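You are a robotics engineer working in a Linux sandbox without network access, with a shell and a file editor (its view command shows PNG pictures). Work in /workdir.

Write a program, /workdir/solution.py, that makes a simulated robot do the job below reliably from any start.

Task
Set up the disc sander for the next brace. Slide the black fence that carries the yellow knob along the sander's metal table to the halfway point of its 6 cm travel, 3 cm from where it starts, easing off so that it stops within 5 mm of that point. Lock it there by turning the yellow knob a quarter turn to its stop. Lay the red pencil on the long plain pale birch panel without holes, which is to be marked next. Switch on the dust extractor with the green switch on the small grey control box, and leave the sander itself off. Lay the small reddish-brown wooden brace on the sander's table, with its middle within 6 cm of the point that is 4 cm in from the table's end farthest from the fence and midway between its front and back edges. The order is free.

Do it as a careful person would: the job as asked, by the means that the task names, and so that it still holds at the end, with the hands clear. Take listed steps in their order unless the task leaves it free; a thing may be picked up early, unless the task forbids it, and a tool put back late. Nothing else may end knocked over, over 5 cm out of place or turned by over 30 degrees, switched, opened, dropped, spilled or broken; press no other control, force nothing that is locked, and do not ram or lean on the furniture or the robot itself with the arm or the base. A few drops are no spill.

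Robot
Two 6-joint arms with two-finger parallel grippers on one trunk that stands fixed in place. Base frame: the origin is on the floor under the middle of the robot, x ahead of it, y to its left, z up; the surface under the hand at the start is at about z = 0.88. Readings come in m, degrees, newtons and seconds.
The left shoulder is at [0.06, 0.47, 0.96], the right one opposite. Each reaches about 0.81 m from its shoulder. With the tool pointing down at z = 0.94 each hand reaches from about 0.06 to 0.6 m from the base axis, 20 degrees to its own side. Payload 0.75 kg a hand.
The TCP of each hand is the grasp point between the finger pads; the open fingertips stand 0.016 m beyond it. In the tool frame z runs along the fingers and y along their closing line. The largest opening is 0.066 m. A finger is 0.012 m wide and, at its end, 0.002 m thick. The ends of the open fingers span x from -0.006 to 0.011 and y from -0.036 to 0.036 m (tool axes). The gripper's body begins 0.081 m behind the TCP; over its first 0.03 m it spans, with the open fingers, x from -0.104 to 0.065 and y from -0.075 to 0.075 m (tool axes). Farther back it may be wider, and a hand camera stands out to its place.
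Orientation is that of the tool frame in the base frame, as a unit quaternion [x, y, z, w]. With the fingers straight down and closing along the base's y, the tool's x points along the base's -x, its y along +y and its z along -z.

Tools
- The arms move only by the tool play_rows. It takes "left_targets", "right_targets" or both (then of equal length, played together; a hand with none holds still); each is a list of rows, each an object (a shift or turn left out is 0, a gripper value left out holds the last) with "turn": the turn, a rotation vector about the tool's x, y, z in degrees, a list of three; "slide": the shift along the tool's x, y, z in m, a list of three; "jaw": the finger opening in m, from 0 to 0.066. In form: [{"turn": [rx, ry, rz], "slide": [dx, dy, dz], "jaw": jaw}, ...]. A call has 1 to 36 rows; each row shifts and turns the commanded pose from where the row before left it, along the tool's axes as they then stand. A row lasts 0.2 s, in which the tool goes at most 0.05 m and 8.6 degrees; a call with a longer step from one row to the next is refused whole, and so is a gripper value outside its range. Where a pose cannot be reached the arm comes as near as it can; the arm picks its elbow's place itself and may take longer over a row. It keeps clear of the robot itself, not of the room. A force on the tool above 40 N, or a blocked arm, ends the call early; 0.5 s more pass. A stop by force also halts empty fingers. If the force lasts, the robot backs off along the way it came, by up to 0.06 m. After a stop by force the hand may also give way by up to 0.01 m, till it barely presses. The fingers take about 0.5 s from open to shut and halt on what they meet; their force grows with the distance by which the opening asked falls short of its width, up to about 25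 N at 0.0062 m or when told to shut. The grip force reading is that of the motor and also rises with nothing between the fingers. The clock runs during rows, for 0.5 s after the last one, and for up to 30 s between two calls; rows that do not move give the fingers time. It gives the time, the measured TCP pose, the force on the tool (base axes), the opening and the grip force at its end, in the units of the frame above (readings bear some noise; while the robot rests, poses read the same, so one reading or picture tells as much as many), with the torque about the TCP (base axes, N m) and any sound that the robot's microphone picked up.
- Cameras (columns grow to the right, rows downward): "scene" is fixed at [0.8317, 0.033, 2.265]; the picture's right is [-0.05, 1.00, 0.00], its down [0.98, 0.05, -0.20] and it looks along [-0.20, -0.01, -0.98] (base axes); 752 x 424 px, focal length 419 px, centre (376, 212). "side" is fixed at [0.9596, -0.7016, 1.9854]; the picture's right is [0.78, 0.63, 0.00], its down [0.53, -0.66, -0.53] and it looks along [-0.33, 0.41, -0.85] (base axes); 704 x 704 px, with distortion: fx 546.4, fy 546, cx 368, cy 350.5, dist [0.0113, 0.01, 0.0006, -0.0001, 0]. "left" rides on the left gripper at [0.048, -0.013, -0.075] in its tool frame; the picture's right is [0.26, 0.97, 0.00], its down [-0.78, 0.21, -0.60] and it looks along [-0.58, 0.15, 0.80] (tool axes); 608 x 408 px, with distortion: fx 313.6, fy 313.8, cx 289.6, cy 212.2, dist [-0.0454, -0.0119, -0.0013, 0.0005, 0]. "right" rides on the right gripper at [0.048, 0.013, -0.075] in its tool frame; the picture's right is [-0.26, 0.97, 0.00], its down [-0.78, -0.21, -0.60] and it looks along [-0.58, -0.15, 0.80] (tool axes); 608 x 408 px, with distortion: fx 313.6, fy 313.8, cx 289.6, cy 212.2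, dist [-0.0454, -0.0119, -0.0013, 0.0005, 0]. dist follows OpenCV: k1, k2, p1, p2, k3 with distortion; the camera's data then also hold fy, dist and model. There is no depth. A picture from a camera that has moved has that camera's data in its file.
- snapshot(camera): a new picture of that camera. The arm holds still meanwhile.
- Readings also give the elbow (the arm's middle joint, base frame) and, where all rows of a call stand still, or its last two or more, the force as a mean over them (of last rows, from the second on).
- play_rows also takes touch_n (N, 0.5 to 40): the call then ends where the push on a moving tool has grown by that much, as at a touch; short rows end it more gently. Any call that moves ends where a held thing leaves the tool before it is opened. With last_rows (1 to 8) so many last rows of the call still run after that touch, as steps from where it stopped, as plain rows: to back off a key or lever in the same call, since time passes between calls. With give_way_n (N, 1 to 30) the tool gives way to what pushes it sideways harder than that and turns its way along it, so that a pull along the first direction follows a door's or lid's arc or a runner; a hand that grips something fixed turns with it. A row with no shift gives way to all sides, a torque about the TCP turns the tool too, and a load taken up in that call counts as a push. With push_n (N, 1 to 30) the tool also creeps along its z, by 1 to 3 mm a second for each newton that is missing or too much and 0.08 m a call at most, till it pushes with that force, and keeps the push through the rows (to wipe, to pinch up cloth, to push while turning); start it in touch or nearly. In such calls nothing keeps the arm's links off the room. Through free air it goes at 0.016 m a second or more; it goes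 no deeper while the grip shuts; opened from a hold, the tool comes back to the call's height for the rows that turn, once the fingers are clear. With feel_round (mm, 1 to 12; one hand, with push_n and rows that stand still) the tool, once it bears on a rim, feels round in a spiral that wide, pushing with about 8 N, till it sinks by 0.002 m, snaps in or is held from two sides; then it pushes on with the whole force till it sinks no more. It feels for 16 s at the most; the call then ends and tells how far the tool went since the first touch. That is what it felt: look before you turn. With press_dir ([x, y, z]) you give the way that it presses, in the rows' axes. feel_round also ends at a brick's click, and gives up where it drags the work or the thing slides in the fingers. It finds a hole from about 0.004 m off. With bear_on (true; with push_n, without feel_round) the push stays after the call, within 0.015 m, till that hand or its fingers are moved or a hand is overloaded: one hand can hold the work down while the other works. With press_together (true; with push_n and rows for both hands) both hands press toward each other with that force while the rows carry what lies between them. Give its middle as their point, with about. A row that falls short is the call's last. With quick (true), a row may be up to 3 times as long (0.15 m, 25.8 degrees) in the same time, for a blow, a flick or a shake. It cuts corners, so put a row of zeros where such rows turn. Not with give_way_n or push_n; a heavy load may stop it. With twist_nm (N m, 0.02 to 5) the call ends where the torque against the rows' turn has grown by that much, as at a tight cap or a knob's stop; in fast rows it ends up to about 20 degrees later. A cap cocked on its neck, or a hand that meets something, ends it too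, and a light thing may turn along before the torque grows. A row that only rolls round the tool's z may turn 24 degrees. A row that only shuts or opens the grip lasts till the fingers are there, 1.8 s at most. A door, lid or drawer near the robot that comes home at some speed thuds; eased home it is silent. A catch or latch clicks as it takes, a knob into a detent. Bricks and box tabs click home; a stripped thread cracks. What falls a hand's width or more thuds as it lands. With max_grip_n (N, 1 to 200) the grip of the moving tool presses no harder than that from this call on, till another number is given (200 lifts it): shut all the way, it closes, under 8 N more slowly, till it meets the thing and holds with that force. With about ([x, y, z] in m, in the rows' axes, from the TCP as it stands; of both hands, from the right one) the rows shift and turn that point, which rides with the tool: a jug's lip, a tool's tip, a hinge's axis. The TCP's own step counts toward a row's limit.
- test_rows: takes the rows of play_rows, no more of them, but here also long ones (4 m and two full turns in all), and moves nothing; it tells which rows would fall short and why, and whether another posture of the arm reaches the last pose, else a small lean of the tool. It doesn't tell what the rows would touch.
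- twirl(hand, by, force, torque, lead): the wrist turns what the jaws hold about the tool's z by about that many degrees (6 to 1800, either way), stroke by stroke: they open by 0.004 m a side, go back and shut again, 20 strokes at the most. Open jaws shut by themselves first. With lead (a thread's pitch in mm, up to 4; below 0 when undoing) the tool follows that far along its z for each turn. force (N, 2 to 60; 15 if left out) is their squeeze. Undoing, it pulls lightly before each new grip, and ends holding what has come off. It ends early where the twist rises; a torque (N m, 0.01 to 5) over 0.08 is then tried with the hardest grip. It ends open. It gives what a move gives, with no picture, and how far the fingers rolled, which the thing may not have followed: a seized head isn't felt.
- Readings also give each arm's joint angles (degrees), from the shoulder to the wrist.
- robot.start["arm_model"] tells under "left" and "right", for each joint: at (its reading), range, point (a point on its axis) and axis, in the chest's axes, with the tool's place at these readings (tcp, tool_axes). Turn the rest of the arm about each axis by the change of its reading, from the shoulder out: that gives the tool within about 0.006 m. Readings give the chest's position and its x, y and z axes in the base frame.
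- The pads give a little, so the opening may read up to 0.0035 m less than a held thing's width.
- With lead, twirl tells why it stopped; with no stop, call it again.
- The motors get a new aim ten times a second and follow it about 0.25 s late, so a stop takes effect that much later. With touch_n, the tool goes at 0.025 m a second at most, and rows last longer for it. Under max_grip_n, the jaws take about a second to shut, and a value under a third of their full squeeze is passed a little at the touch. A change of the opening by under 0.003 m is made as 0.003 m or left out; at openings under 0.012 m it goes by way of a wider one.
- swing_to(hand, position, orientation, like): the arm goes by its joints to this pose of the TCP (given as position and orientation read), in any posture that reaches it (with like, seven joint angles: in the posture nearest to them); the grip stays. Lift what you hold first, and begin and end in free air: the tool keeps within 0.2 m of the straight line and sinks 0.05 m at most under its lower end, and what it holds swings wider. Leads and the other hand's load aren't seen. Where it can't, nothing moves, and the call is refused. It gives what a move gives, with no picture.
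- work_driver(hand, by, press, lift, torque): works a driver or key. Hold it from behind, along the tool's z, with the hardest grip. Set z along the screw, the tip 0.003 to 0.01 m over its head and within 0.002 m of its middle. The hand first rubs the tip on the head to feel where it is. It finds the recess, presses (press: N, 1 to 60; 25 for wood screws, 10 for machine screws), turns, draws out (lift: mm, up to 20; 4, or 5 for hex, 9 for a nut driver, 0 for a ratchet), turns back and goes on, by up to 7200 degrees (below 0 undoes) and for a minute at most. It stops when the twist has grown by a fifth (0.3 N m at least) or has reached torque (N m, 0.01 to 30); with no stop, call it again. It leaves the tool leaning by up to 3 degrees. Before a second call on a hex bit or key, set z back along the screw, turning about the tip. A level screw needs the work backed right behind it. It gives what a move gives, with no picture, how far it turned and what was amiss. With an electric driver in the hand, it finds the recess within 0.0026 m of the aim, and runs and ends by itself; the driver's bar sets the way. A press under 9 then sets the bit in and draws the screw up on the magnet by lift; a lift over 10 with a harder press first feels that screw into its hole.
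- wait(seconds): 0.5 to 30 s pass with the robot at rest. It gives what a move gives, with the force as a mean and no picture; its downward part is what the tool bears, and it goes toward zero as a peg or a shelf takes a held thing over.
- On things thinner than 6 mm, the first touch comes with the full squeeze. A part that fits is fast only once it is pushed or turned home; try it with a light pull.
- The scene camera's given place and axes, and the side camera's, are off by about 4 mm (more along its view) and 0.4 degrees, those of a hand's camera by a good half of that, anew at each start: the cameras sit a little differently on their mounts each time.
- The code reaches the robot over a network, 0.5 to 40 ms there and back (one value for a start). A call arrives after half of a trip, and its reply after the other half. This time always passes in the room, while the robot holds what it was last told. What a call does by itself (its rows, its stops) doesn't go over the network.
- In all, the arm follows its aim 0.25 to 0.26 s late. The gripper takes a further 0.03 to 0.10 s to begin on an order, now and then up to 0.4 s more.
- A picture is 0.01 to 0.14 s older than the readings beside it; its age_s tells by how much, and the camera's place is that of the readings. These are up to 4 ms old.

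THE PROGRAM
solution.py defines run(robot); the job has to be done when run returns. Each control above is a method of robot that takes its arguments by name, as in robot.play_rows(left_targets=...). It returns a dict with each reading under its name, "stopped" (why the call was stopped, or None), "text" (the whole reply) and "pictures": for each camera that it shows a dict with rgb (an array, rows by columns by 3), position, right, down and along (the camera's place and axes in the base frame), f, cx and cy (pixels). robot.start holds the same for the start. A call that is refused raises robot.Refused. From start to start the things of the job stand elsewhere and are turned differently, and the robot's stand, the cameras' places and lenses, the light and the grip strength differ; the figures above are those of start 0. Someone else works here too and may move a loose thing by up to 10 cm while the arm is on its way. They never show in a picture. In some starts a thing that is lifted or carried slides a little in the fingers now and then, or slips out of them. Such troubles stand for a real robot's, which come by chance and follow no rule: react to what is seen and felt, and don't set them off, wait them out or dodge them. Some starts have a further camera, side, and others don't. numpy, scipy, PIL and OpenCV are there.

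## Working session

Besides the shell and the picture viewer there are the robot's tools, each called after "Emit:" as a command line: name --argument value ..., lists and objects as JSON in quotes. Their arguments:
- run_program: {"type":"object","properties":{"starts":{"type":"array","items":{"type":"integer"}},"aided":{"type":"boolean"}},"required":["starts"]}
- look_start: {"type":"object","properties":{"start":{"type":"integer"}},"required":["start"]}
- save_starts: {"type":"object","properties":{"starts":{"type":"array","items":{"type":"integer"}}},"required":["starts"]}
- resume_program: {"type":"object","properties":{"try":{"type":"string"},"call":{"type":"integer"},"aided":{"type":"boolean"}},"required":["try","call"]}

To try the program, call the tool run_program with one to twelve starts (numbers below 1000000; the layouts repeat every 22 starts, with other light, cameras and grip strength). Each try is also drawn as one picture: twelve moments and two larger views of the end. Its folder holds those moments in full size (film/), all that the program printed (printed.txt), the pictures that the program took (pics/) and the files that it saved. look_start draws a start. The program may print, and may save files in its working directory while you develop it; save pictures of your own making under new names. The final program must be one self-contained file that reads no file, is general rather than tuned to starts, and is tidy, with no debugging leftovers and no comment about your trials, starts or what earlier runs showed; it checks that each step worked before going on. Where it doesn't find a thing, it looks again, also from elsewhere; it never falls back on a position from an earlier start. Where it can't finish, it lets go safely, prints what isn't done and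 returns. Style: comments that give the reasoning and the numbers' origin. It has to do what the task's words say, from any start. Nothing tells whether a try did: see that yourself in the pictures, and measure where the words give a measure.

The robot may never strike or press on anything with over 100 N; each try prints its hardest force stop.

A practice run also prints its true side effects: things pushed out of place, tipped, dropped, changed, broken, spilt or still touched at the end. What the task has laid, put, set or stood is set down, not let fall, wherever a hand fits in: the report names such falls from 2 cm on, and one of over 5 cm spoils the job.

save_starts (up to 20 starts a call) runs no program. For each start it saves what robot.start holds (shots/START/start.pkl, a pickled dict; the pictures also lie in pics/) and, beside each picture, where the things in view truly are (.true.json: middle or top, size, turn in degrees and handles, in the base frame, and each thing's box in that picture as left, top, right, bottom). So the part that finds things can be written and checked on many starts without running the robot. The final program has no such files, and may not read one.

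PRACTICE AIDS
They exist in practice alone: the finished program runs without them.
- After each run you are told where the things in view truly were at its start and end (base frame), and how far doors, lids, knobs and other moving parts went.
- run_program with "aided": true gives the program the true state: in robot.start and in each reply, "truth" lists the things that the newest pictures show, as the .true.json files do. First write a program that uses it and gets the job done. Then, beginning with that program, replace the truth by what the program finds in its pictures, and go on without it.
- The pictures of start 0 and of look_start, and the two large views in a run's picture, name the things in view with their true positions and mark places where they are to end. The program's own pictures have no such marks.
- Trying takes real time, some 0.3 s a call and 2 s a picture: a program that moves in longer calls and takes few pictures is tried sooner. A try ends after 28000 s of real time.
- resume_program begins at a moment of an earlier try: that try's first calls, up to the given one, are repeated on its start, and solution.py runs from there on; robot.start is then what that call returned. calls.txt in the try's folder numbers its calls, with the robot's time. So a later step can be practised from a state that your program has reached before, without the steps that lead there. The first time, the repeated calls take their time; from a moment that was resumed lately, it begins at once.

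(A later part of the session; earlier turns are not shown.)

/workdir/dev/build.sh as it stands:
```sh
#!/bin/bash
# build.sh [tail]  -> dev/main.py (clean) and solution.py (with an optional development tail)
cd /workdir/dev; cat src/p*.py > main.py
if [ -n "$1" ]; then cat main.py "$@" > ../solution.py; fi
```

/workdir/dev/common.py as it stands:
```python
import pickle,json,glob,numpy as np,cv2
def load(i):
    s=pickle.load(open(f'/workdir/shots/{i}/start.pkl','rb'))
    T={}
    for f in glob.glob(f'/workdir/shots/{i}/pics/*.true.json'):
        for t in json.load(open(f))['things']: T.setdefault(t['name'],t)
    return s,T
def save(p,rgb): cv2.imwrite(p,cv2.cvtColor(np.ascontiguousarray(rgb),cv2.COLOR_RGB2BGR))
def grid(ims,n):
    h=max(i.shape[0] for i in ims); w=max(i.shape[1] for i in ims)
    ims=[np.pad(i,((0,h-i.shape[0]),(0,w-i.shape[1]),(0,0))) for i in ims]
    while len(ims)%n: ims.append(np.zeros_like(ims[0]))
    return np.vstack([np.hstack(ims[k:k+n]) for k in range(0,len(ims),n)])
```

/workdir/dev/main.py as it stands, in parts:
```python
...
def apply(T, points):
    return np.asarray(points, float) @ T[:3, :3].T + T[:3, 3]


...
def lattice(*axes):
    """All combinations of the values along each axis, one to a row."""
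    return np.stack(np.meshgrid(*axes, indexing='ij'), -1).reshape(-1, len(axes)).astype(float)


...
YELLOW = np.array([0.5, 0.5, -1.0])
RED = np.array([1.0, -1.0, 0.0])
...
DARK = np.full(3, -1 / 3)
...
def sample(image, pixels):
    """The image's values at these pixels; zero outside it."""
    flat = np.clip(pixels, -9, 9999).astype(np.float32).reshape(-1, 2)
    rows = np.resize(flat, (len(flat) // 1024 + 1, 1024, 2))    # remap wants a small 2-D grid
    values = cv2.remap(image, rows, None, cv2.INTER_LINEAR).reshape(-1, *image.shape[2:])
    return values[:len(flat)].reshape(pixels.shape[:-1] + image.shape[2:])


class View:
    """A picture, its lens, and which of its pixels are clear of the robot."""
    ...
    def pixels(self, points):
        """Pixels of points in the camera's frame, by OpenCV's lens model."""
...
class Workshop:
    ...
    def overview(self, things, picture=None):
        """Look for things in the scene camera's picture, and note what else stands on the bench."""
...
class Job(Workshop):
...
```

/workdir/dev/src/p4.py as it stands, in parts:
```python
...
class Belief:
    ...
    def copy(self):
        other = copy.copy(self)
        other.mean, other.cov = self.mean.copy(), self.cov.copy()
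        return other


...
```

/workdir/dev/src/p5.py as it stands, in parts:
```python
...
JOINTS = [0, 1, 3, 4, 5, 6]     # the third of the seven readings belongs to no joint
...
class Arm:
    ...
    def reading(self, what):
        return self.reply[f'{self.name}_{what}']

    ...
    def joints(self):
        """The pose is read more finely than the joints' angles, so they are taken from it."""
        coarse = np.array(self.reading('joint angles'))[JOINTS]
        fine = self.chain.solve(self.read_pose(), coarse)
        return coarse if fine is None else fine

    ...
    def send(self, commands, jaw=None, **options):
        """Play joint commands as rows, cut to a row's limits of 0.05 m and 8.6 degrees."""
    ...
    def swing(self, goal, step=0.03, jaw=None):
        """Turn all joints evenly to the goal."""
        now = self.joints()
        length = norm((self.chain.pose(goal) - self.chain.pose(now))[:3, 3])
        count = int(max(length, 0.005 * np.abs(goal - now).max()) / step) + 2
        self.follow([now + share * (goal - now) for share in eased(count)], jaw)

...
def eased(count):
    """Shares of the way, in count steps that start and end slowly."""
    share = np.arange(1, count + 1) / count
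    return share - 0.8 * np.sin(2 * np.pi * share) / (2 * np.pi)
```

View /workdir/pics/a.png

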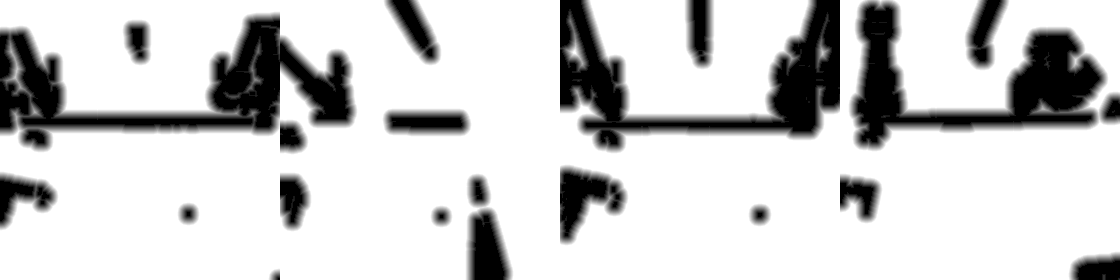

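Emit:
run_program --starts '[0]' --aided true

```text
start 0: the program ran to its end; ended at 88 s after 68 calls; force stops 1, the hardest at 40 N; side effects: extractor switch is still touched; picture: runs/006_start0/film.png
truly, at the start (base frame, m): sander fence middle [0.496, 0.048, 1.072], slid to 0.0 (shut 0.0, open 0.06); fence lock middle [0.483, 0.049, 1.098], turned to 0.0 degrees (shut 0.0, open 90.0); pencil middle [0.369, -0.256, 0.884], turned -103.0 degrees; birch back panel middle [0.816, -0.345, 0.884], turned -1.0 degrees; extractor switch middle [0.607, 0.27, 0.957], turned to -22.0 degrees (shut -22.0, open 22.0); hardwood brace middle [0.45, -0.27, 0.895], turned -90.0 degrees; sander table top [0.493, -0.065, 1.062], turned -90.0 degrees; tape measure middle [0.3, -0.5, 0.913], turned -90.0 degrees
truly, at the end (base frame, m): sander fence middle [0.496, 0.017, 1.072], slid to 0.0318 (shut 0.0, open 0.06); fence lock middle [0.483, 0.018, 1.098], turned to 90.0 degrees (shut 0.0, open 90.0); pencil middle [0.369, -0.256, 0.884], turned -103.0 degrees; birch back panel middle [0.816, -0.345, 0.884], turned -1.0 degrees; extractor switch middle [0.593, 0.27, 0.957], turned to 22.0 degrees (shut -22.0, open 22.0); hardwood brace middle [0.45, -0.27, 0.895], turned -90.0 degrees; sander table top [0.493, -0.065, 1.062], turned -90.0 degrees; tape measure middle [0.3, -0.5, 0.913], turned -90.0 degrees; disc sander middle [0.604, -0.032, 1.017], turned -90.0 degrees; sander switch middle [0.61, -0.03, 1.159], turned to -22.0 degrees (shut -22.0, open 22.0)
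truly, parts that move: sander fence slides from 0 (shut) to 60 (open) mm: 0 at the start, 0 to 32.9 on the way, 31.8 at the end; fence lock turns from 0 (shut) to 90 (open) degrees: 0 at the start, 0 to 90 on the way, 90 at the end; extractor switch turns from -22 (shut) to 22 (open) degrees: -22 at the start, -22 to 22 on the way, 22 at the end; sander switch turns from -22 (shut) to 22 (open) degrees: -22 at the start, -22 to -22 on the way, -22 at the end; sanding disc turns from 0 (shut) to 360 (open) degrees: -0 at the start, -0 to -0 on the way, -0 at the end
.968]
left_orientation: [-0.039, 0.994, -0.035, 0.095]
left_force: [8.3, -3.0, 3.1]
left_wrist_torque: [-0.02, 0.5, 0.01]
left_finger_gap: 0.0102
left_grip_force: 24.7
left_joint angles: [20.2, 36.7, 0.0, 53.4, -0.4, 78.3, 24.7]
left_elbow: [0.273, 0.3919, 1.1651]
right_position: [0.3007, -0.4698, 1.1581]
right_orientation: [0.002, 1.0, 0.001, -0.004]
right_force: [-0.1, -0.3, -0.5]
right_wrist_torque: [-0.02, -0.03, -0.02]
right_finger_gap: 0.066
right_grip_force: 0.1
right_joint angles: [-0.1, -19.2, 0.0, 90.7, 0.1, 109.0, 0.1]
right_elbow: [0.0179
Traceback (most recent call last):
  File "solution.py", line 1318, in run
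    try: _run(robot)
         ~~~~^^^^^^^
  File "solution.py", line 1268, in run
    job.switch_on()
    ~~~~~~~~~~~~~^^
  File "solution.py", line 1251, in switch_on
    arm.settle(path[-1], 0.002)
    ~~~~~~~~~~^^^^^^^^^^^^^^^^^
  File "solution.py", line 862, in settle
    self.send([np.where(off, goal + np.clip(lead, -limit, limit), self.command)])
    ~~~~~~~~~^^^^^^^^^^^^^^^^^^^^^^^^^^^^^^^^^^^^^^^^^^^^^^^^^^^^^^^^^^^^^^^^^^^^
  File "solution.py", line 1308, in send
    try: _send(self, commands, jaw, **options)
         ~~~~~^^^^^^^^^^^^^^^^^^^^^^^^^^^^^^^^
  File "solution.py", line 834, in send
    raise Failed(f"the {self.name} arm was stopped: {self.reply['stopped']}")
<run_path>.Failed: the left arm was stopped: stopped in row 1 (left hand): the force on the tool passed its limit at 40 N (the readings are from after the stop); the commanded pose is now the measured one
Traceback (most recent call last):
  File "solution.py", line 1318, in run
    try: _run(robot)
         ~~~~^^^^^^^
  File "solution.py", line 1268, in run
    job.switch_on()
    ~~~~~~~~~~~~~^^
  File "solution.py", line 1251, in switch_on
    arm.settle(path[-1], 0.002)
    ~~~~~~~~~~^^^^^^^^^^^^^^^^^
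  File "solution.py", line 862, in settle
    self.send([np.where(off, goal + np.clip(lead, -limit, limit), self.command)])
    ~~~~~~~~~^^^^^^^^^^^^^^^^^^^^^^^^^^^^^^^^^^^^^^^^^^^^^^^^^^^^^^^^^^^^^^^^^^^^
  File "solution.py", line 1308, in send
    try: _send(self, commands, jaw, **options)
         ~~~~~^^^^^^^^^^^^^^^^^^^^^^^^^^^^^^^^
  File "solution.py", line 834, in send
    raise Failed(f"the {self.name} arm was stopped: {self.reply['stopped']}")
<run_path>.Failed: the left arm was stopped: stopped in row 1 (left hand): the force on the tool passed its limit at 40 N (the readings are from after the stop); the commanded pose is now the measured one
```

```bash
cd /workdir; wc -l dev/src/*.py; grep -v "^ *File\|^left_\|^right_\|~~\|Traceback" runs/006_start0/printed.txt | cut -c1-215 | head -75; ls runs/006_start0 | head -30
```

```text
  126 dev/src/p1.py
  121 dev/src/p2.py
  238 dev/src/p3.py
  167 dev/src/p4.py
  248 dev/src/p5.py
  211 dev/src/p6.py
  159 dev/src/p7.py
 1270 total
   8.2 l swing<travel n14 at [ 397.   121.6 1206.3] lag [ 0.3 -0.   0.  -0.7  0.6  0.3] F [-8. 11. -9.] gap 0.066 
#1 l san ok q [0.79 0.79 0.79] sup [0.85 0.78 0.87] u 2.7 [ 488.6   46.9 1100. ] [-0.6  0.   1.1] d [18.8  5.9 -4.4]  true 0.0 true 0.0
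   11.8 l swing<travel n11 at [ 444.1   89.9 1175.4] lag [ 0.5  0.   0.1 -0.7  0.4  0.3] F [-16.  14. -15.] gap 0.066 
#2 l san ok q [0.84 0.84 0.84] sup [0.86 0.83 0.88] u 0.8 [ 488.4   48.8 1100.1] [-0.   0.   1.4] d [1.  0.4 0.2]  true 0.0 true 0.0
   17.8 l swing<travel n18 at [ 458.1   76.2 1153.1] lag [ 0.4  0.2 -0.1 -0.6  0.4 -0.4] F [-4.  3.  1.] gap 0.066 
#3 l san ok q [0.82 0.82 0.82] sup [0.88 0.82 0.82] u 1.7 [ 487.5   50.1 1100.1] [ 0.2 -0.1  1. ] d [ 0.   0.3 -0.4]  true 0.0 true 0.0
   19.2 l swing<travel n2 at [ 466.7   69.3 1139.8] lag [ 0.3  0.3 -1.1 -0.6  1.1 -0. ] F [ 2. -3.  8.] gap 0.066 
#4 l san ok q [0.81 0.81 0.81] sup [0.88 0.86 0.78] u 1.0 [ 487.2   50.6 1100.1] [ 0.3 -0.1  1.1] d [0.1 0.1 0.1]  true 0.0 true 0.0
   20.6 l move<take_knob n2 at [ 471.9   64.  1127.2] lag [ 0.4  0.  -0.7 -0.6  0.9  0.4] F [ 0. -2.  6.] gap 0.026 
   21.3 l settle<move n1 at [ 473.9   63.4 1124.6] lag [ 0.4  1.9 -0.5 -0.8  0.5  0.5] F [ 16. -16.  12.] gap 0.026 
   22.0 l settle<move n1 at [ 473.3   64.5 1122.6] lag [ 0.4  2.2  0.5 -0.9 -0.3  0.4] F [ 1. -1. -7.] gap 0.026 
   22.8 l settle<move n1 at [ 472.9   64.2 1126.8] lag [ 0.3  2.4  0.4 -0.5  0.4 -0.3] F [ 1. -2. -5.] gap 0.026 
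   23.5 l settle<move n1 at [ 472.8   64.7 1128.9] lag [ 0.1  2.1 -0.  -0.5  0.1  0. ] F [ 17. -15.   7.] gap 0.026 
   24.2 l settle<move n1 at [ 471.5   64.1 1126.7] lag [ 0.4 -0.3  0.6 -0.7 -0.4  0.3] F [ 4. -5.  7.] gap 0.026 
   25.9 l move<take_knob n6 at [ 482.5   53.8 1104.8] lag [ 0.4 -0.1  0.4 -0.9  0.4  0.2] F [-13.  10.  -6.] gap 0.026 
   26.7 l settle<move n1 at [ 485.4   55.  1107.4] lag [ 0.1  1.9  0.1 -0.4  0.4 -0.2] F [-2.  1. -5.] gap 0.026 
   27.4 l settle<move n1 at [ 484.5   57.3 1106. ] lag [-0.3  2.  -0.3  0.1  0.3 -0.7] F [ 5. -3. -3.] gap 0.026 
   28.1 l settle<move n1 at [ 481.3   53.4 1106.8] lag [ 0.   2.1 -0.6 -0.8  0.9 -0.3] F [10. -8.  3.] gap 0.026 
   28.9 l settle<move n1 at [ 481.8   52.8 1107.3] lag [ 0.4  2.2 -0.9 -0.9  1.2  0.6] F [ 4. -5. -1.] gap 0.026 
   29.6 l settle<move n1 at [ 482.7   52.6 1107.5] lag [ 0.5  2.  -0.2 -0.6  0.2  0.2] F [ 18. -18.  13.] gap 0.026 
   30.5 l grip<take_knob n1 at [ 483.2   53.4 1107. ] lag [ 0.3  1.9  0.  -0.3  0.1 -0.5] F [-4.  3. -5.] gap 0.0158 
   34.4 l move<slide_fence n17 at [ 483.1   26.  1107.4] lag [-0.  -0.3  0.2 -0.5  0.3 -0.8] F [-20.  22.  -4.] gap 0.0152 
   35.2 l settle<move n1 at [ 483.3   23.2 1107.2] lag [ 0.3 -0.2 -0.5 -1.2  0.6 -1. ] F [ 6. -6. 16.] gap 0.0155 
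   36.4 l grip<leave_knob n1 at [ 483.6   21.5 1102.1] lag [ 0.3  0.3 -0.5 -0.8  0.5  0. ] F [-9.  9. -4.] gap 0.0245 
   38.1 l move<back_off n6 at [ 466.9   35.7 1127.2] lag [ 0.1  2.5 -0.5 -0.4  0.1  0. ] F [ 20. -21.  11.] gap 0.0245 
   39.3 l swing<travel n3 at [ 459.6   47.2 1146.2] lag [ 0.4  2.9 -0.4 -0.4  0.6 -0.1] F [ 1. -1. -9.] gap 0.066 
#5 l san ok q [0.69 0.69 0.69] sup [0.88 0.61 0.83] u 0.9 [ 487.2   50.5 1100.1] [ 0.2 31.8  0.4] d [ 0.3 -2.  -0. ]  true 0.0324 true 0.0
   40.7 l swing<travel n2 at [ 466.2   37.6 1138.3] lag [ 0.5 -0.1 -0.2 -0.9  0.3 -0.2] F [ 3. -2.  8.] gap 0.066 
#6 l san ok q [0.68 0.68 0.68] sup [0.89 0.6  0.77] u 1.0 [ 487.3   50.4 1100.1] [ 0.  31.7  0.5] d [ 0.3 -0.3  0.1]  true 0.0324 true 0.0
   42.1 l move<take_knob n2 at [ 472.3   30.6 1124.3] lag [ 0.4  0.4 -0.4 -0.7  0.9  0.4] F [-18.  17. -12.] gap 0.026 
   42.8 l settle<move n1 at [ 474.5   29.1 1125.4] lag [ 0.6  2.4 -1.  -0.9  0.5  0.5] F [ 17. -18.  12.] gap 0.026 
   43.6 l settle<move n1 at [ 472.4   33.1 1121.2] lag [ 0.6  3.  -1.2 -0.8  0.7  0.5] F [ 3. -4. -4.] gap 0.026 
   44.3 l settle<move n1 at [ 475.1   35.6 1127.1] lag [ 0.5  3.1 -1.4 -0.3  1.1  0.1] F [ 23. -24.  12.] gap 0.026 
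   45.1 l settle<move n1 at [ 471.1   31.6 1128.1] lag [ 0.3  2.8 -1.  -0.9  0.8  0.2] F [ 14. -13.   4.] gap 0.026 
   45.8 l settle<move n1 at [ 470.7   31.6 1126.4] lag [ 0.5 -0.3  0.5 -0.8 -0.2  0.3] F [-5.  4.  1.] gap 0.026 
   47.6 l move<take_knob n6 at [ 482.8   21.  1103.6] lag [ 0.3  0.5 -0.6 -0.5  1.2  0. ] F [-18.  18. -11.] gap 0.026 
   48.3 l settle<move n1 at [ 485.4   20.2 1098.4] lag [ 0.4  1.9  1.  -0.6 -0.4 -0.4] F [ 24. -25.  12.] gap 0.026 
   49.0 l settle<move n1 at [ 483.6   22.3 1101.7] lag [ 0.3  1.9  1.8 -0.6 -0.8 -0.4] F [ 0. -1. -8.] gap 0.026 
   50.2 l settle<move n1 at [ 482.6   23.8 1116.1] lag [ 0.3  1.9  0.2 -0.7  0.4  0.1] F [ 17. -17.  10.] gap 0.026 
   50.9 l settle<move n1 at [ 483.6   22.1 1103.3] lag [ 0.3  1.8  0.6 -0.6 -0.1  0.1] F [ 23. -22.  12.] gap 0.026 
   51.6 l settle<move n1 at [ 484.7   24.2 1106.9] lag [ 0.3 -0.2  0.6 -0.2 -0.1 -0.4] F [-21.  19. -14.] gap 0.026 
   52.5 l grip<take_knob n1 at [ 484.7   24.4 1106.9] lag [ 0.3  0.   0.2 -0.4  0.3 -0.3] F [-18.  19.  -6.] gap 0.0158 
   59.1 l turn_knob<set_fence n30 at [ 482.1   22.5 1106.7] lag [ 0.5  0.3 -0.4 -0.1  1.   1.7] F [-20.  16.  -2.] gap 0.017 
   60.3 l grip<leave_knob n1 at [ 484.3   24.  1106.6] lag [ 0.4  0.4 -0.5 -0.5  0.9 -0. ] F [-2.  2.  3.] gap 0.0239 
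   62.1 l move<back_off n6 at [ 468.3   39.3 1133.2] lag [ 0.1  3.  -1.3 -0.6  1.3 -0. ] F [ 17. -15.   8.] gap 0.0239 
   63.5 l swing<travel n4 at [ 465.    71.6 1139.1] lag [ 0.3  2.6 -1.  -0.5  0.9 -0.5] F [ 19. -19.  13.] gap 0.066 
#7 l san ok q [0.82 0.82 0.81] sup [0.81 0.88 0.8 ] u 0.7 [ 487.2   50.5 1100.1] [-0.1 32.  89.3] d [0.2 0.2 0.6]  true 0.0318 true 90.0
   66.6 l swing<travel n9 at [ 543.9  278.8 1044.2] lag [ 0.4 -0.1 -0.3 -0.3 -0.2 -0.3] F [-4.  0.  1.] gap 0.066 
#8 l con ok q [0.71 0.72 0.72] sup [0.68 0.89] u 2.0 [600.6 264.7 939.4] [-0.5 21.6] d [10.9  7.8  4.4]  true -22.0
   71.3 l swing<travel n14 at [ 553.7  265.7 1044.2] lag [ 0.   0.2 -0.2 -0.3  0.4 -0.3] F [-16.   8.  -6.] gap 0.066 
#9 l con ok q [0.67 0.67 0.67] sup [0.6 0.9] u 1.5 [599.8 265.  939.2] [-0.7 21.4] d [0.4 0.  1.2]  true -22.0
   73.0 l swing<travel n4 at [ 600.   264.3 1009.5] lag [ 0.3  0.   0.2 -0.4  0.2  0.4] F [-26.   9.  -7.] gap 0.066 
#10 l con ok q [0.7 0.7 0.7] sup [0.7  0.79] u 2.6 [601.8 264.8 939. ] [-0.6 19.9] d [-2.4 -0.1 -0.6]  true -22.0
   74.4 l move<switch_on n2 at [607.5 263.6 993.7] lag [ 0.3  0.6 -1.2 -0.4  1.1 -0.1] F [ 7. -2.  5.] gap 0.0301 
   75.1 l settle<move n1 at [608.6 264.2 987.3] lag [ 0.3  2.4 -0.6 -0.4  0.4 -0.4] F [ 30. -11.   7.] gap 0.0301 
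   75.8 l settle<move n1 at [607.  265.  994.7] lag [ 0.2  2.7  0.1 -0.1  0.1 -0.5] F [16. -6. -1.] gap 0.0301 
   76.5 l settle<move n1 at [607.6 265.6 999.6] lag [-0.1  2.2  0.3 -0.  -0.1  0. ] F [ 33. -12.   9.] gap 0.0301 
   77.5 l settle<move n1 at [606.6 263.8 997.2] lag [ 0.2 -0.1  0.1 -0.2 -0.   0.1] F [-19.   6.  -4.] gap 0.0301 
   78.2 l settle<move n1 at [607.9 266.  996. ] lag [ 0.2  1.9 -0.5 -0.2  0.6 -0.3] F [11. -5.  2.] gap 0.0301 
   79.7 l move<switch_on n5 at [614.7 263.3 972.5] lag [ 0.3  0.4 -1.2 -0.7  0.7 -0.1] F [ 5. -2.  7.] gap 0.0301 
   80.5 l settle<move n1 at [613.5 264.8 966.9] lag [ 0.2  2.2 -0.9 -0.2  0.6  0.2] F [24. -9.  6.] gap 0.0301 
   81.2 l settle<move n1 at [613.5 266.2 968.2] lag [-0.2  2.6  0.2  0.1 -0.1  0.1] F [-0.  0. -7.] gap 0.0301 
   82.1 l settle<move n1 at [613.7 264.1 973.6] lag [-0.1  2.8 -0.8 -0.5  0.7 -0.2] F [ 31. -10.   5.] gap 0.0301 
   82.8 l settle<move n1 at [613.6 263.3 975.5] lag [ 0.3  2.8 -1.2 -0.6  0.9  0.3] F [10. -5. -3.] gap 0.0301 
   83.5 l settle<move n1 at [614.  264.4 972.4] lag [ 0.3  2.8 -1.1 -0.7  0.7  0.4] F [ 33. -13.   6.] gap 0.0301 
   84.5 l grip<switch_on n1 at [613.6 264.2 972.1] lag [ 0.3  2.7 -0.7 -0.6  0.4  0.3] F [ 33. -12.   6.] gap 0.0105 
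   87.0 l switch_on<run n10 at [596.4 264.2 971.6] lag [-0.1  2.2 -1.   0.   0.3 -0.4] F [ 28. -10.   7.] gap 0.0105  heard: click
   88.0 l settle<switch_on n1 at [595.9 264.2 971.6] lag [ 0.1  2.4 -1.  -0.4 -1.  -0.4] F [ 8. -3.  3.] gap 0.0102 stopped in row 1 (left hand): the force on the tool passed its limit at 40 N (the readings are from
clock: 88.0
    try: _run(robot)
    job.switch_on()
    arm.settle(path[-1], 0.002)
    self.send([np.where(off, goal + np.clip(lead, -limit, limit), self.command)])
    try: _send(self, commands, jaw, **options)
    raise Failed(f"the {self.name} arm was stopped: {self.reply['stopped']}")
calls.txt
film
film.png
fit_001.jpg
fit_002.jpg
fit_003.jpg
fit_004.jpg
fit_005.jpg
fit_006.jpg
fit_007.jpg
fit_008.jpg
fit_009.jpg
fit_010.jpg
log.pkl
pics
printed.txt
solution.py
```

```bash
cd /workdir/dev; cat > exp1.py <<'E'


import pickle
def run(robot):
    job = Job(robot); job.overview(job.things, robot.start['pictures']['scene']); arm = job.arms[0]; log = []
    q0 = np.array([10., 24, 52, 0, 65, 50]); arm.swing(q0); c = arm.command.copy()
    def go(tag, cs):
        try: arm.send(cs)
        except Failed as e: print(e)
        log.append((tag, arm.reply['clock'], cs[-1], arm.joints(), arm.reading('force'), arm.reading('joint angles')))
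    for j, seq in ((1, [.2] * 6 + [-.2] * 26 + [.2] * 22), (2, [.2] * 8 + [-.2] * 14 + [.2] * 10)):
        for d in seq:
            c = c.copy(); c[j] += d; go(f'step{j}', [c])
    for n in (1, 3, 10, 30):
        for j in (1, 2):
            for d in (-5, 5):
                cs = [c + np.eye(6)[j] * d * s for s in eased(n)]; c = cs[-1]; go(f'ramp{j} n{n}', cs); go('hold', [c]); go('hold', [c] * 8)
    pickle.dump(log, open('log.pkl', 'wb'))
E
./build.sh exp1.py
```

```text
(no output)
```

Emit:
run_program --starts '[0]' --aided true

```text
start 0: the program ran to its end; ended at 160 s after 135 calls; force stops 0; side effects: fence lock was not taken as far as it goes; picture: runs/007_start0/film.png
truly, at the start (base frame, m): sander fence middle [0.496, 0.048, 1.072], slid to 0.0 (shut 0.0, open 0.06); fence lock middle [0.483, 0.049, 1.098], turned to 0.0 degrees (shut 0.0, open 90.0); pencil middle [0.369, -0.256, 0.884], turned -103.0 degrees; birch back panel middle [0.816, -0.345, 0.884], turned -1.0 degrees; extractor switch middle [0.607, 0.27, 0.957], turned to -22.0 degrees (shut -22.0, open 22.0); hardwood brace middle [0.45, -0.27, 0.895], turned -90.0 degrees; sander table top [0.493, -0.065, 1.062], turned -90.0 degrees; tape measure middle [0.3, -0.5, 0.913], turned -90.0 degrees
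truly, at the end (base frame, m): sander fence middle [0.496, 0.048, 1.072], slid to 0.0 (shut 0.0, open 0.06); fence lock middle [0.483, 0.049, 1.098], turned to 0.0 degrees (shut 0.0, open 90.0); pencil middle [0.369, -0.256, 0.884], turned -103.0 degrees; birch back panel middle [0.816, -0.345, 0.884], turned -1.0 degrees; extractor switch middle [0.607, 0.27, 0.957], turned to -22.0 degrees (shut -22.0, open 22.0); hardwood brace middle [0.45, -0.27, 0.895], turned -90.0 degrees; sander table top [0.493, -0.065, 1.062], turned -90.0 degrees; tape measure middle [0.3, -0.5, 0.913], turned -90.0 degrees; sander switch middle [0.61, -0.03, 1.159], turned to -22.0 degrees (shut -22.0, open 22.0); disc sander middle [0.604, -0.032, 1.017], turned -90.0 degrees
truly, parts that move: sander fence slides from 0 (shut) to 60 (open) mm: 0 at the start, 0 to 0 on the way, 0 at the end; fence lock turns from 0 (shut) to 90 (open) degrees: 0 at the start, 0 to 0 on the way, 0 at the end; extractor switch turns from -22 (shut) to 22 (open) degrees: -22 at the start, -22 to -22 on the way, -22 at the end; sander switch turns from -22 (shut) to 22 (open) degrees: -22 at the start, -22 to -22 on the way, -22 at the end
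```

```bash
cd /workdir/dev; cat > /tmp/a.py <<'E'
import pickle,numpy as np,sys,cv2
np.set_printoptions(suppress=True,linewidth=200,precision=2)
L=pickle.load(open('/workdir/runs/007_start0/log.pkl','rb'))
try:
    import matplotlib;matplotlib.use('Agg');import matplotlib.pyplot as plt
except Exception as e: print(e);plt=None
for j in(1,2):
    S=[l for l in L if l[0]==f'step{j}']
    print('cmd ',np.array([l[2][j] for l in S]).round(1).tolist())
    print('meas',np.array([l[3][j] for l in S]).round(2).tolist())
    print('othr',np.array([l[3][3-j] for l in S]).round(2).tolist())
    print('Fx',[round(l[4][0]) for l in S])
for l in L:
    if not l[0].startswith('step'): print(l[0],(l[3]-l[2])[[1,2,4]],np.round(l[4])[[0,2]],end='\n' if l is L[-1] or L[[id(x) for x in L].index(id(l))+1][0]!='hold' else ' | ')
E
python /tmp/a.py
```

```text
No module named 'matplotlib'
cmd  [24.4, 24.6, 24.8, 25.0, 25.2, 25.4, 25.2, 25.0, 24.8, 24.6, 24.4, 24.2, 24.0, 23.8, 23.6, 23.4, 23.2, 23.0, 22.8, 22.6, 22.4, 22.2, 22.0, 21.8, 21.6, 21.4, 21.2, 21.0, 20.8, 20.6, 20.4, 20.2, 20.4, 20.6, 20.8, 21.0, 21.2, 21.4, 21.6, 21.8, 22.0, 22.2, 22.4, 22.6, 22.8, 23.0, 23.2, 23.4, 23.6, 23.8, 24.0, 24.2, 24.4, 24.6]
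meas [24.18, 24.66, 24.84, 24.95, 24.88, 25.78, 25.68, 25.65, 25.62, 25.62, 25.62, 25.57, 25.62, 25.56, 25.56, 25.55, 25.53, 25.54, 25.56, 25.46, 25.38, 24.82, 24.73, 24.43, 24.29, 24.15, 23.61, 23.36, 23.35, 22.68, 22.56, 22.2, 22.15, 22.12, 22.17, 22.16, 22.12, 22.07, 22.05, 22.16, 22.55, 22.53, 22.49, 22.57, 22.56, 22.95, 23.02, 23.33, 23.58, 23.7, 23.94, 23.92, 24.3, 24.62]
othr [51.94, 51.71, 51.53, 51.42, 51.69, 51.11, 51.36, 51.51, 51.58, 51.66, 51.64, 51.45, 51.29, 51.32, 51.16, 51.19, 51.33, 51.23, 50.78, 50.83, 50.62, 50.76, 50.75, 50.81, 50.9, 50.84, 50.8, 51.1, 51.02, 51.55, 51.73, 51.65, 51.68, 51.7, 51.53, 51.54, 51.57, 51.14, 51.16, 51.34, 50.58, 50.63, 51.35, 51.4, 51.49, 51.37, 51.69, 51.65, 51.64, 51.53, 51.62, 51.71, 51.74, 51.61]
Fx [-4, -24, -15, 5, 1, -24, 9, -3, -2, 18, -13, -13, 17, -8, 24, 24, 28, 12, 0, 1, 0, 28, 7, 26, 10, 8, 26, 27, 13, 17, 3, 22, 1, 5, 13, 0, 1, -21, 7, 9, -24, 2, 6, -11, 1, -7, -8, -12, -16, -7, -14, -1, -5, -22]
cmd  [52.0, 52.2, 52.4, 52.6, 52.8, 53.0, 53.2, 53.4, 53.2, 53.0, 52.8, 52.6, 52.4, 52.2, 52.0, 51.8, 51.6, 51.4, 51.2, 51.0, 50.8, 50.6, 50.8, 51.0, 51.2, 51.4, 51.6, 51.8, 52.0, 52.2, 52.4, 52.6]
meas [51.21, 51.81, 51.68, 51.72, 52.14, 52.46, 52.65, 52.79, 52.76, 52.17, 52.01, 52.08, 52.0, 51.49, 51.51, 51.2, 50.66, 50.45, 50.53, 50.41, 50.46, 50.06, 49.77, 50.63, 51.13, 51.34, 51.19, 51.19, 51.08, 51.18, 51.42, 51.63]
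othr [24.95, 24.83, 24.99, 24.98, 24.98, 24.93, 24.96, 25.01, 25.03, 25.08, 25.16, 25.17, 25.2, 25.17, 25.15, 25.14, 25.23, 25.33, 25.24, 25.29, 25.24, 25.26, 25.4, 25.29, 25.15, 25.23, 25.3, 25.3, 25.33, 25.33, 25.32, 25.25]
Fx [5, 7, -22, 3, 7, 9, -17, 8, -23, -24, -1, 2, -18, -22, -7, -23, 4, -19, -14, 0, -20, -22, -3, 12, -2, 13, -18, 2, -18, 9, 9, -11]
ramp1 n1 [ 2.1  -0.1   0.17] [26. 13.] | hold [ 2.07 -0.01  0.11] [26. 12.] | hold [2.01 0.05 0.11] [23. 10.]
ramp1 n1 [-0.17  0.18  0.08] [-9. -2.] | hold [-0.16  0.23  0.02] [-4.  2.] | hold [-0.16  0.31  0.  ] [-4.  3.]
ramp2 n1 [ 0.34 -0.38  0.56] [-24. -13.] | hold [ 0.36 -0.49  0.46] [-24. -14.] | hold [ 0.45 -0.72  0.59] [-24. -13.]
ramp2 n1 [ 0.58 -2.03  0.89] [2. 6.] | hold [ 0.62 -1.95  0.99] [1. 5.] | hold [ 0.64 -1.73  0.93] [2. 4.]
ramp1 n3 [ 2.62 -0.92  0.54] [17.  3.] | hold [ 2.6  -0.95  0.58] [16.  4.] | hold [ 2.55 -0.94  0.62] [16.  3.]
ramp1 n3 [-0.28 -0.17  0.24] [4. 8.] | hold [-0.32  0.12  0.04] [3. 8.] | hold [-0.18  0.02  0.16] [1. 5.]
ramp2 n3 [ 0.24 -0.4   0.85] [-12.  -4.] | hold [ 0.19 -0.28  0.62] [-9. -3.] | hold [ 0.23 -0.35  0.65] [-9. -3.]
ramp2 n3 [ 0.14 -0.86  0.48] [4. 6.] | hold [ 0.12 -0.71  0.43] [4. 6.] | hold [ 0.12 -0.59  0.42] [1. 4.]
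ramp1 n10 [ 2.44 -0.34  0.35] [13. -1.] | hold [ 2.43 -0.4   0.41] [12.  0.] | hold [ 2.44 -0.64  0.63] [12.  1.]
ramp1 n10 [ 0.17 -0.17  0.31] [-23. -12.] | hold [ 0.15 -0.14  0.25] [-22. -10.] | hold [ 0.23 -0.33  0.37] [-19.  -8.]
ramp2 n10 [ 0.47 -0.7   0.94] [-24. -14.] | hold [ 0.52 -0.83  1.01] [-23. -14.] | hold [ 0.44 -0.69  0.81] [-19. -11.]
ramp2 n10 [ 0.32 -0.38  0.11] [5. 6.] | hold [ 0.28 -0.29  0.05] [5. 6.] | hold [ 0.36 -0.27  0.02] [3. 5.]
ramp1 n30 [ 2.31 -0.16  0.39] [10. -2.] | hold [ 2.32 -0.26  0.48] [11. -1.] | hold [ 2.3  -0.37  0.57] [10.  0.]
ramp1 n30 [-0.05  0.03  0.34] [-13.  -6.] | hold [-0.03  0.02  0.33] [-13.  -4.] | hold [-0.   -0.    0.33] [-11.  -3.]
ramp2 n30 [0.51 0.   0.51] [-15. -11.] | hold [ 0.52 -0.03  0.53] [-14. -10.] | hold [0.47 0.02 0.41] [-12.  -7.]
ramp2 n30 [ 0.42 -0.16  0.13] [-11.  -6.] | hold [ 0.42 -0.16  0.13] [-10.  -5.] | hold [ 0.41 -0.13  0.11] [-9. -4.]
```

```bash
cd /workdir/dev; cat > /tmp/a.py <<'E'
import pickle,numpy as np,sys,cv2
np.set_printoptions(suppress=True,linewidth=200,precision=2)
L=pickle.load(open('/workdir/runs/007_start0/log.pkl','rb'))
J=[0,1,3,4,5,6]
for j in(1,2):
    S=[l for l in L if l[0]==f'step{j}']
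    print('cmd ',np.array([l[2][j] for l in S]).round(1).tolist())
    for k in(1,2,4): print('read',k,[l[5][J[k]] for l in S])
for l in L:
    if l[0].startswith('ramp'): print(l[0],(np.array(l[5])[J]-l[2]),(l[3]-l[2]))
E
python /tmp/a.py; sed -n 1,6p ../runs/007_start0/calls.txt | cut -c1-300
```

```text
cmd  [24.4, 24.6, 24.8, 25.0, 25.2, 25.4, 25.2, 25.0, 24.8, 24.6, 24.4, 24.2, 24.0, 23.8, 23.6, 23.4, 23.2, 23.0, 22.8, 22.6, 22.4, 22.2, 22.0, 21.8, 21.6, 21.4, 21.2, 21.0, 20.8, 20.6, 20.4, 20.2, 20.4, 20.6, 20.8, 21.0, 21.2, 21.4, 21.6, 21.8, 22.0, 22.2, 22.4, 22.6, 22.8, 23.0, 23.2, 23.4, 23.6, 23.8, 24.0, 24.2, 24.4, 24.6]
read 1 [24.2, 24.8, 24.9, 24.9, 24.9, 25.7, 25.6, 25.7, 25.7, 25.6, 25.7, 25.7, 25.6, 25.6, 25.6, 25.6, 25.5, 25.5, 25.5, 25.5, 25.4, 24.8, 24.7, 24.4, 24.3, 24.1, 23.6, 23.4, 23.4, 22.6, 22.6, 22.2, 22.2, 22.1, 22.1, 22.1, 22.1, 22.1, 22.1, 22.1, 22.5, 22.5, 22.5, 22.6, 22.6, 22.9, 23.1, 23.3, 23.6, 23.7, 24.0, 24.0, 24.4, 24.7]
read 2 [51.8, 51.5, 51.4, 51.5, 51.6, 51.3, 51.4, 51.5, 51.5, 51.6, 51.5, 51.2, 51.2, 51.2, 51.1, 51.1, 51.3, 51.3, 50.9, 50.8, 50.7, 50.8, 50.8, 50.8, 50.9, 50.8, 50.9, 51.0, 51.0, 51.7, 51.7, 51.7, 51.7, 51.6, 51.6, 51.6, 51.6, 51.0, 51.0, 51.4, 50.7, 50.7, 51.3, 51.4, 51.5, 51.5, 51.6, 51.6, 51.6, 51.6, 51.6, 51.6, 51.6, 51.5]
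read 4 [65.0, 65.2, 65.2, 64.8, 64.8, 65.3, 64.9, 64.9, 65.1, 65.0, 65.0, 65.4, 65.4, 65.5, 65.3, 65.3, 65.1, 65.1, 65.7, 65.7, 65.8, 65.6, 65.6, 65.3, 65.3, 65.6, 65.5, 65.4, 65.4, 64.8, 65.2, 65.0, 65.1, 65.1, 65.0, 65.0, 65.0, 65.4, 65.3, 64.9, 65.7, 65.6, 65.1, 65.0, 65.0, 64.9, 64.8, 64.8, 64.9, 64.9, 64.9, 64.9, 64.9, 65.1]
cmd  [52.0, 52.2, 52.4, 52.6, 52.8, 53.0, 53.2, 53.4, 53.2, 53.0, 52.8, 52.6, 52.4, 52.2, 52.0, 51.8, 51.6, 51.4, 51.2, 51.0, 50.8, 50.6, 50.8, 51.0, 51.2, 51.4, 51.6, 51.8, 52.0, 52.2, 52.4, 52.6]
read 1 [24.9, 24.9, 25.0, 25.0, 25.0, 25.0, 25.0, 25.0, 25.0, 25.1, 25.1, 25.1, 25.2, 25.2, 25.2, 25.2, 25.2, 25.3, 25.3, 25.3, 25.3, 25.3, 25.3, 25.3, 25.3, 25.2, 25.3, 25.3, 25.3, 25.3, 25.3, 25.3]
read 2 [51.3, 51.7, 51.7, 51.7, 52.1, 52.4, 52.6, 52.8, 52.8, 52.0, 52.1, 52.1, 52.0, 51.4, 51.4, 51.0, 50.7, 50.6, 50.5, 50.5, 50.3, 50.0, 50.0, 50.7, 50.9, 51.3, 51.2, 51.2, 51.2, 51.3, 51.5, 51.5]
read 4 [65.2, 64.9, 65.3, 65.3, 65.0, 64.9, 65.2, 65.2, 65.3, 65.7, 65.4, 65.2, 65.2, 65.6, 65.6, 65.6, 65.6, 65.6, 65.6, 65.3, 65.3, 65.4, 65.4, 64.9, 65.2, 64.7, 65.1, 65.1, 65.4, 65.3, 65.1, 65.5]
ramp1 n1 [-0.12  2.1  -0.06  0.02  0.12 -0.24] [-0.08  2.1  -0.1   0.07  0.17 -0.21]
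ramp1 n1 [ 0.08 -0.2   0.14  0.02  0.12 -0.14] [ 0.01 -0.17  0.18  0.07  0.08 -0.23]
ramp2 n1 [-0.12  0.3  -0.36  0.22  0.52 -0.14] [-0.08  0.34 -0.38  0.2   0.56 -0.11]
ramp2 n1 [-0.12  0.6  -2.06  0.12  0.92 -0.14] [-0.12  0.58 -2.03  0.26  0.89 -0.18]
ramp1 n3 [-0.22  2.6  -0.86  0.02  0.52 -0.24] [-0.21  2.62 -0.92  0.02  0.54 -0.22]
ramp1 n3 [-0.12 -0.3  -0.16 -0.18  0.12 -0.14] [-0.12 -0.28 -0.17 -0.08  0.24 -0.19]
ramp2 n3 [-0.02  0.2  -0.26 -0.18  0.72  0.06] [ 0.02  0.24 -0.4  -0.22  0.85  0.13]
ramp2 n3 [ 0.08  0.1  -0.86 -0.38  0.52  0.16] [ 0.12  0.14 -0.86 -0.45  0.48  0.21]
ramp1 n10 [-0.02  2.5  -0.56 -0.28  0.52  0.06] [ 0.03  2.44 -0.34 -0.34  0.35  0.17]
ramp1 n10 [ 0.08  0.1  -0.06  0.02  0.22  0.16] [ 0.03  0.17 -0.17  0.06  0.31  0.13]
ramp2 n10 [-0.02  0.4  -0.56 -0.28  0.82  0.16] [-0.02  0.47 -0.7  -0.24  0.94  0.2 ]
ramp2 n10 [ 0.08  0.3  -0.36 -0.28  0.02  0.16] [ 0.04  0.32 -0.38 -0.21  0.11  0.09]
ramp1 n30 [-0.02  2.4  -0.26 -0.18  0.42  0.06] [-0.01  2.31 -0.16 -0.25  0.39  0.11]
ramp1 n30 [ 0.08  0.   -0.06 -0.18  0.32  0.16] [ 0.06 -0.05  0.03 -0.19  0.34  0.08]
ramp2 n30 [ 0.08  0.4   0.14 -0.28  0.42  0.16] [ 0.02  0.51  0.   -0.29  0.51  0.08]
ramp2 n30 [ 0.08  0.4  -0.06 -0.28  0.02  0.16] [ 0.12  0.42 -0.16 -0.37  0.13  0.27]
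1 7.5 s play_rows
2 8.2 s play_rows
3 8.9 s play_rows
4 9.6 s play_rows
5 10.3 s play_rows
6 11.1 s play_rows
```

```bash
cd /workdir/dev; cat > exp1.py <<'E'


import pickle
def run(robot):
    np.set_printoptions(suppress=True,linewidth=200,precision=1)
    job = Job(robot); job.overview(job.things, robot.start['pictures']['scene']); arm = job.arms[0]
    for q0 in ([10., 24, 52, 0, 65, 50], [10., 5, 80, 0, 60, 50]):
        arm.swing(np.array(q0)); c = arm.command.copy()
        for tag, j, d, n, hold in (('waist .02', 0, .02, 1, 0), ('waist .3', 0, .3, 1, 0), ('waist .3 hold', 0, .3, 1, 4), ('waist .3 n6', 0, .3, 6, 0), ('roll 2', 5, 2, 1, 0), ('sh .2', 1, .2, 1, 0), ('sh .2 n6', 1, .2, 6, 0)):
            out = []
            for k in range(8):
                cs = [c + np.eye(6)[j] * d * (i + 1) / n for i in range(n)]; c = cs[-1]
                try: arm.send(cs + [c] * hold)
                except Failed as e: print(e)
                out.append(np.r_[(np.array(arm.reading('joint angles'))[JOINTS] - c)[[1, 2, 4]], arm.reading('force')[0]])
            out = np.array(out).T; print(tag, 'sh', out[0], 'el', out[1], 'F', out[3].round())
E
./build.sh exp1.py
```

```text
(no output)
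```

Emit:
run_program --starts '[0]' --aided true

```text
start 0: the program ran to its end; ended at 135 s after 114 calls; force stops 0; side effects: fence lock was not taken as far as it goes; picture: runs/008_start0/film.png
truly, at the start (base frame, m): sander fence middle [0.496, 0.048, 1.072], slid to 0.0 (shut 0.0, open 0.06); fence lock middle [0.483, 0.049, 1.098], turned to 0.0 degrees (shut 0.0, open 90.0); pencil middle [0.369, -0.256, 0.884], turned -103.0 degrees; birch back panel middle [0.816, -0.345, 0.884], turned -1.0 degrees; extractor switch middle [0.607, 0.27, 0.957], turned to -22.0 degrees (shut -22.0, open 22.0); hardwood brace middle [0.45, -0.27, 0.895], turned -90.0 degrees; sander table top [0.493, -0.065, 1.062], turned -90.0 degrees; tape measure middle [0.3, -0.5, 0.913], turned -90.0 degrees
truly, at the end (base frame, m): sander fence middle [0.496, 0.048, 1.072], slid to 0.0 (shut 0.0, open 0.06); fence lock middle [0.483, 0.049, 1.098], turned to 0.0 degrees (shut 0.0, open 90.0); pencil middle [0.369, -0.256, 0.884], turned -103.0 degrees; birch back panel middle [0.816, -0.345, 0.884], turned -1.0 degrees; extractor switch middle [0.607, 0.27, 0.957], turned to -22.0 degrees (shut -22.0, open 22.0); hardwood brace middle [0.45, -0.27, 0.895], turned -90.0 degrees; sander table top [0.493, -0.065, 1.062], turned -90.0 degrees; tape measure middle [0.3, -0.5, 0.913], turned -90.0 degrees; sander switch middle [0.61, -0.03, 1.159], turned to -22.0 degrees (shut -22.0, open 22.0); disc sander middle [0.604, -0.032, 1.017], turned -90.0 degrees
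truly, parts that move: sander fence slides from 0 (shut) to 60 (open) mm: 0 at the start, 0 to 0 on the way, 0 at the end; fence lock turns from 0 (shut) to 90 (open) degrees: 0 at the start, 0 to 0 on the way, 0 at the end; extractor switch turns from -22 (shut) to 22 (open) degrees: -22 at the start, -22 to -22 on the way, -22 at the end; sander switch turns from -22 (shut) to 22 (open) degrees: -22 at the start, -22 to -22 on the way, -22 at the end
waist .02 sh [0.2 0.2 0.2 0.2 0.2 0.2 0.2 0.2] el [-0.4 -0.4 -0.4 -0.4 -0.3 -0.3 -0.3 -0.3] F [ -7. -11.  -2.   8.   7.   7.   0.   2.]
waist .3 sh [0.2 0.2 0.2 0.3 0.2 0.2 0.2 0.2] el [-0.2 -0.2 -0.4 -0.5 -0.4 -0.5 -0.5 -0.4] F [ -5.  -4. -19. -22. -12. -14. -14.  -1.]
waist .3 hold sh [0.3 0.3 0.4 0.4 0.4 0.4 0.4 0.4] el [-0.5 -0.6 -0.9 -0.8 -0.6 -0.5 -0.5 -0.6] F [-14. -22. -14.   6.   7.  -4.  -2. -18.]
waist .3 n6 sh [0.5 0.4 0.4 0.4 0.4 0.4 0.4 0.4] el [-0.6 -0.6 -0.2  0.  -0.2  0.3  0.3  0.3] F [ -3.  -0.   6. -15.  -8.   3.  -8.  -8.]
roll 2 sh [0.4 0.4 0.4 0.4 0.4 0.4 0.4 0.4] el [0.2 0.2 0.2 0.2 0.1 0.1 0.1 0.3] F [ -8.  -6.  -5. -13. -13.  -9.  -3.  12.]
sh .2 sh [ 0.3  0.  -0.2 -0.3 -0.2 -0.4 -0.5 -0.6] el [0.3 0.3 0.5 0.7 0.6 0.6 0.8 0.8] F [-19.   5.   8. -13. -22. -10. -12.  -6.]
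sh .2 n6 sh [-0.3 -0.5  0.  -0.2 -0.4 -0.3 -0.5 -0.5] el [0.7 0.7 0.  0.  0.5 0.3 0.5 0.6] F [-19. -13. -13.   5.   3.  -2.   6.  -8.]
waist .02 sh [1.3 1.3 1.3 1.2 1.2 1.2 1.2 1.2] el [0.2 0.2 0.3 0.3 0.3 0.3 0.3 0.2] F [17. 16. 14.  7.  8.  7.  6.  7.]
waist .3 sh [1.1 1.1 1.1 1.1 1.  1.  1.  1. ] el [0.4 0.4 0.4 0.4 0.4 0.4 0.4 0.4] F [18. 14. -3. 11. 13. -1. 13.  4.]
waist .3 hold sh [0.9 0.9 0.9 0.8 0.8 0.8 0.7 0.7] el [0.3 0.3 0.3 0.3 0.3 0.3 0.3 0.3] F [ 0.  0.  1.  4.  5. 11.  5.  6.]
waist .3 n6 sh [0.7 0.7 0.6 0.6 0.6 0.6 0.6 0.5] el [ 0.3  0.3  0.2  0.2  0.2  0.2  0.1 -0. ] F [ 4. -2. -4. -6.  7.  0.  3. -9.]
roll 2 sh [0.5 0.5 0.5 0.5 0.5 0.5 0.5 0.5] el [-0.  -0.1 -0.1 -0.1 -0.1 -0.1 -0.2 -0.2] F [-8. -8. -4. -8. -4. -6. -5. -3.]
sh .2 sh [ 0.3  0.1 -0.1 -0.2 -0.2 -0.2 -0.4 -0.4] el [-0.2 -0.2 -0.1 -0.2 -0.2 -0.2 -0.2 -0.2] F [  2.  -0.   4. -12.  -8.  -9.  -5.  -4.]
sh .2 n6 sh [-0.4 -0.4 -0.2 -0.4 -0.2 -0.2 -0.4 -0.2] el [-0.2 -0.2 -0.2 -0.2 -0.2 -0.2 -0.2 -0.3] F [-8. -8. -7. -4. -8. -7. -3. -8.]
```

```bash
cd /workdir/dev; cat > /tmp/a.py <<'E'
import sys;sys.path.insert(0,'/workdir/dev')
from main import *
from common import *
ims=[]
for i in (0,9,7,3,12,20,30,33):
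    s,T=load(i);v=View(s['pictures']['scene'])
    xs,ys=np.arange(.2,.75,.005),np.arange(-.75,.45,.005)
    P=lattice(xs,ys,[.88]).reshape(len(xs),len(ys),3);px=v.pixels(apply(inv(v.given_pose),P))
    L=sample(v.log,px);ok=sample(v.clear,px)>.99;d=L@DARK;b=np.median(L[ok&(d<np.median(d[ok]))],0)
    d=(L-b)@DARK;y=(L-b)@(2*RED-YELLOW)
    im=sample(v.rgb,px).astype(np.uint8)
    m=np.dstack([(d>.55)*255,(d>.8)*255,(d+2*y>.8)*255]).astype(np.uint8)
    ims.append(cv2.resize(np.hstack([im,m]),None,fx=1.6,fy=1.6,interpolation=cv2.INTER_NEAREST))
save('/workdir/pics/a.png',grid(ims,2))
E
python /tmp/a.py
```

```text
(no output)
```

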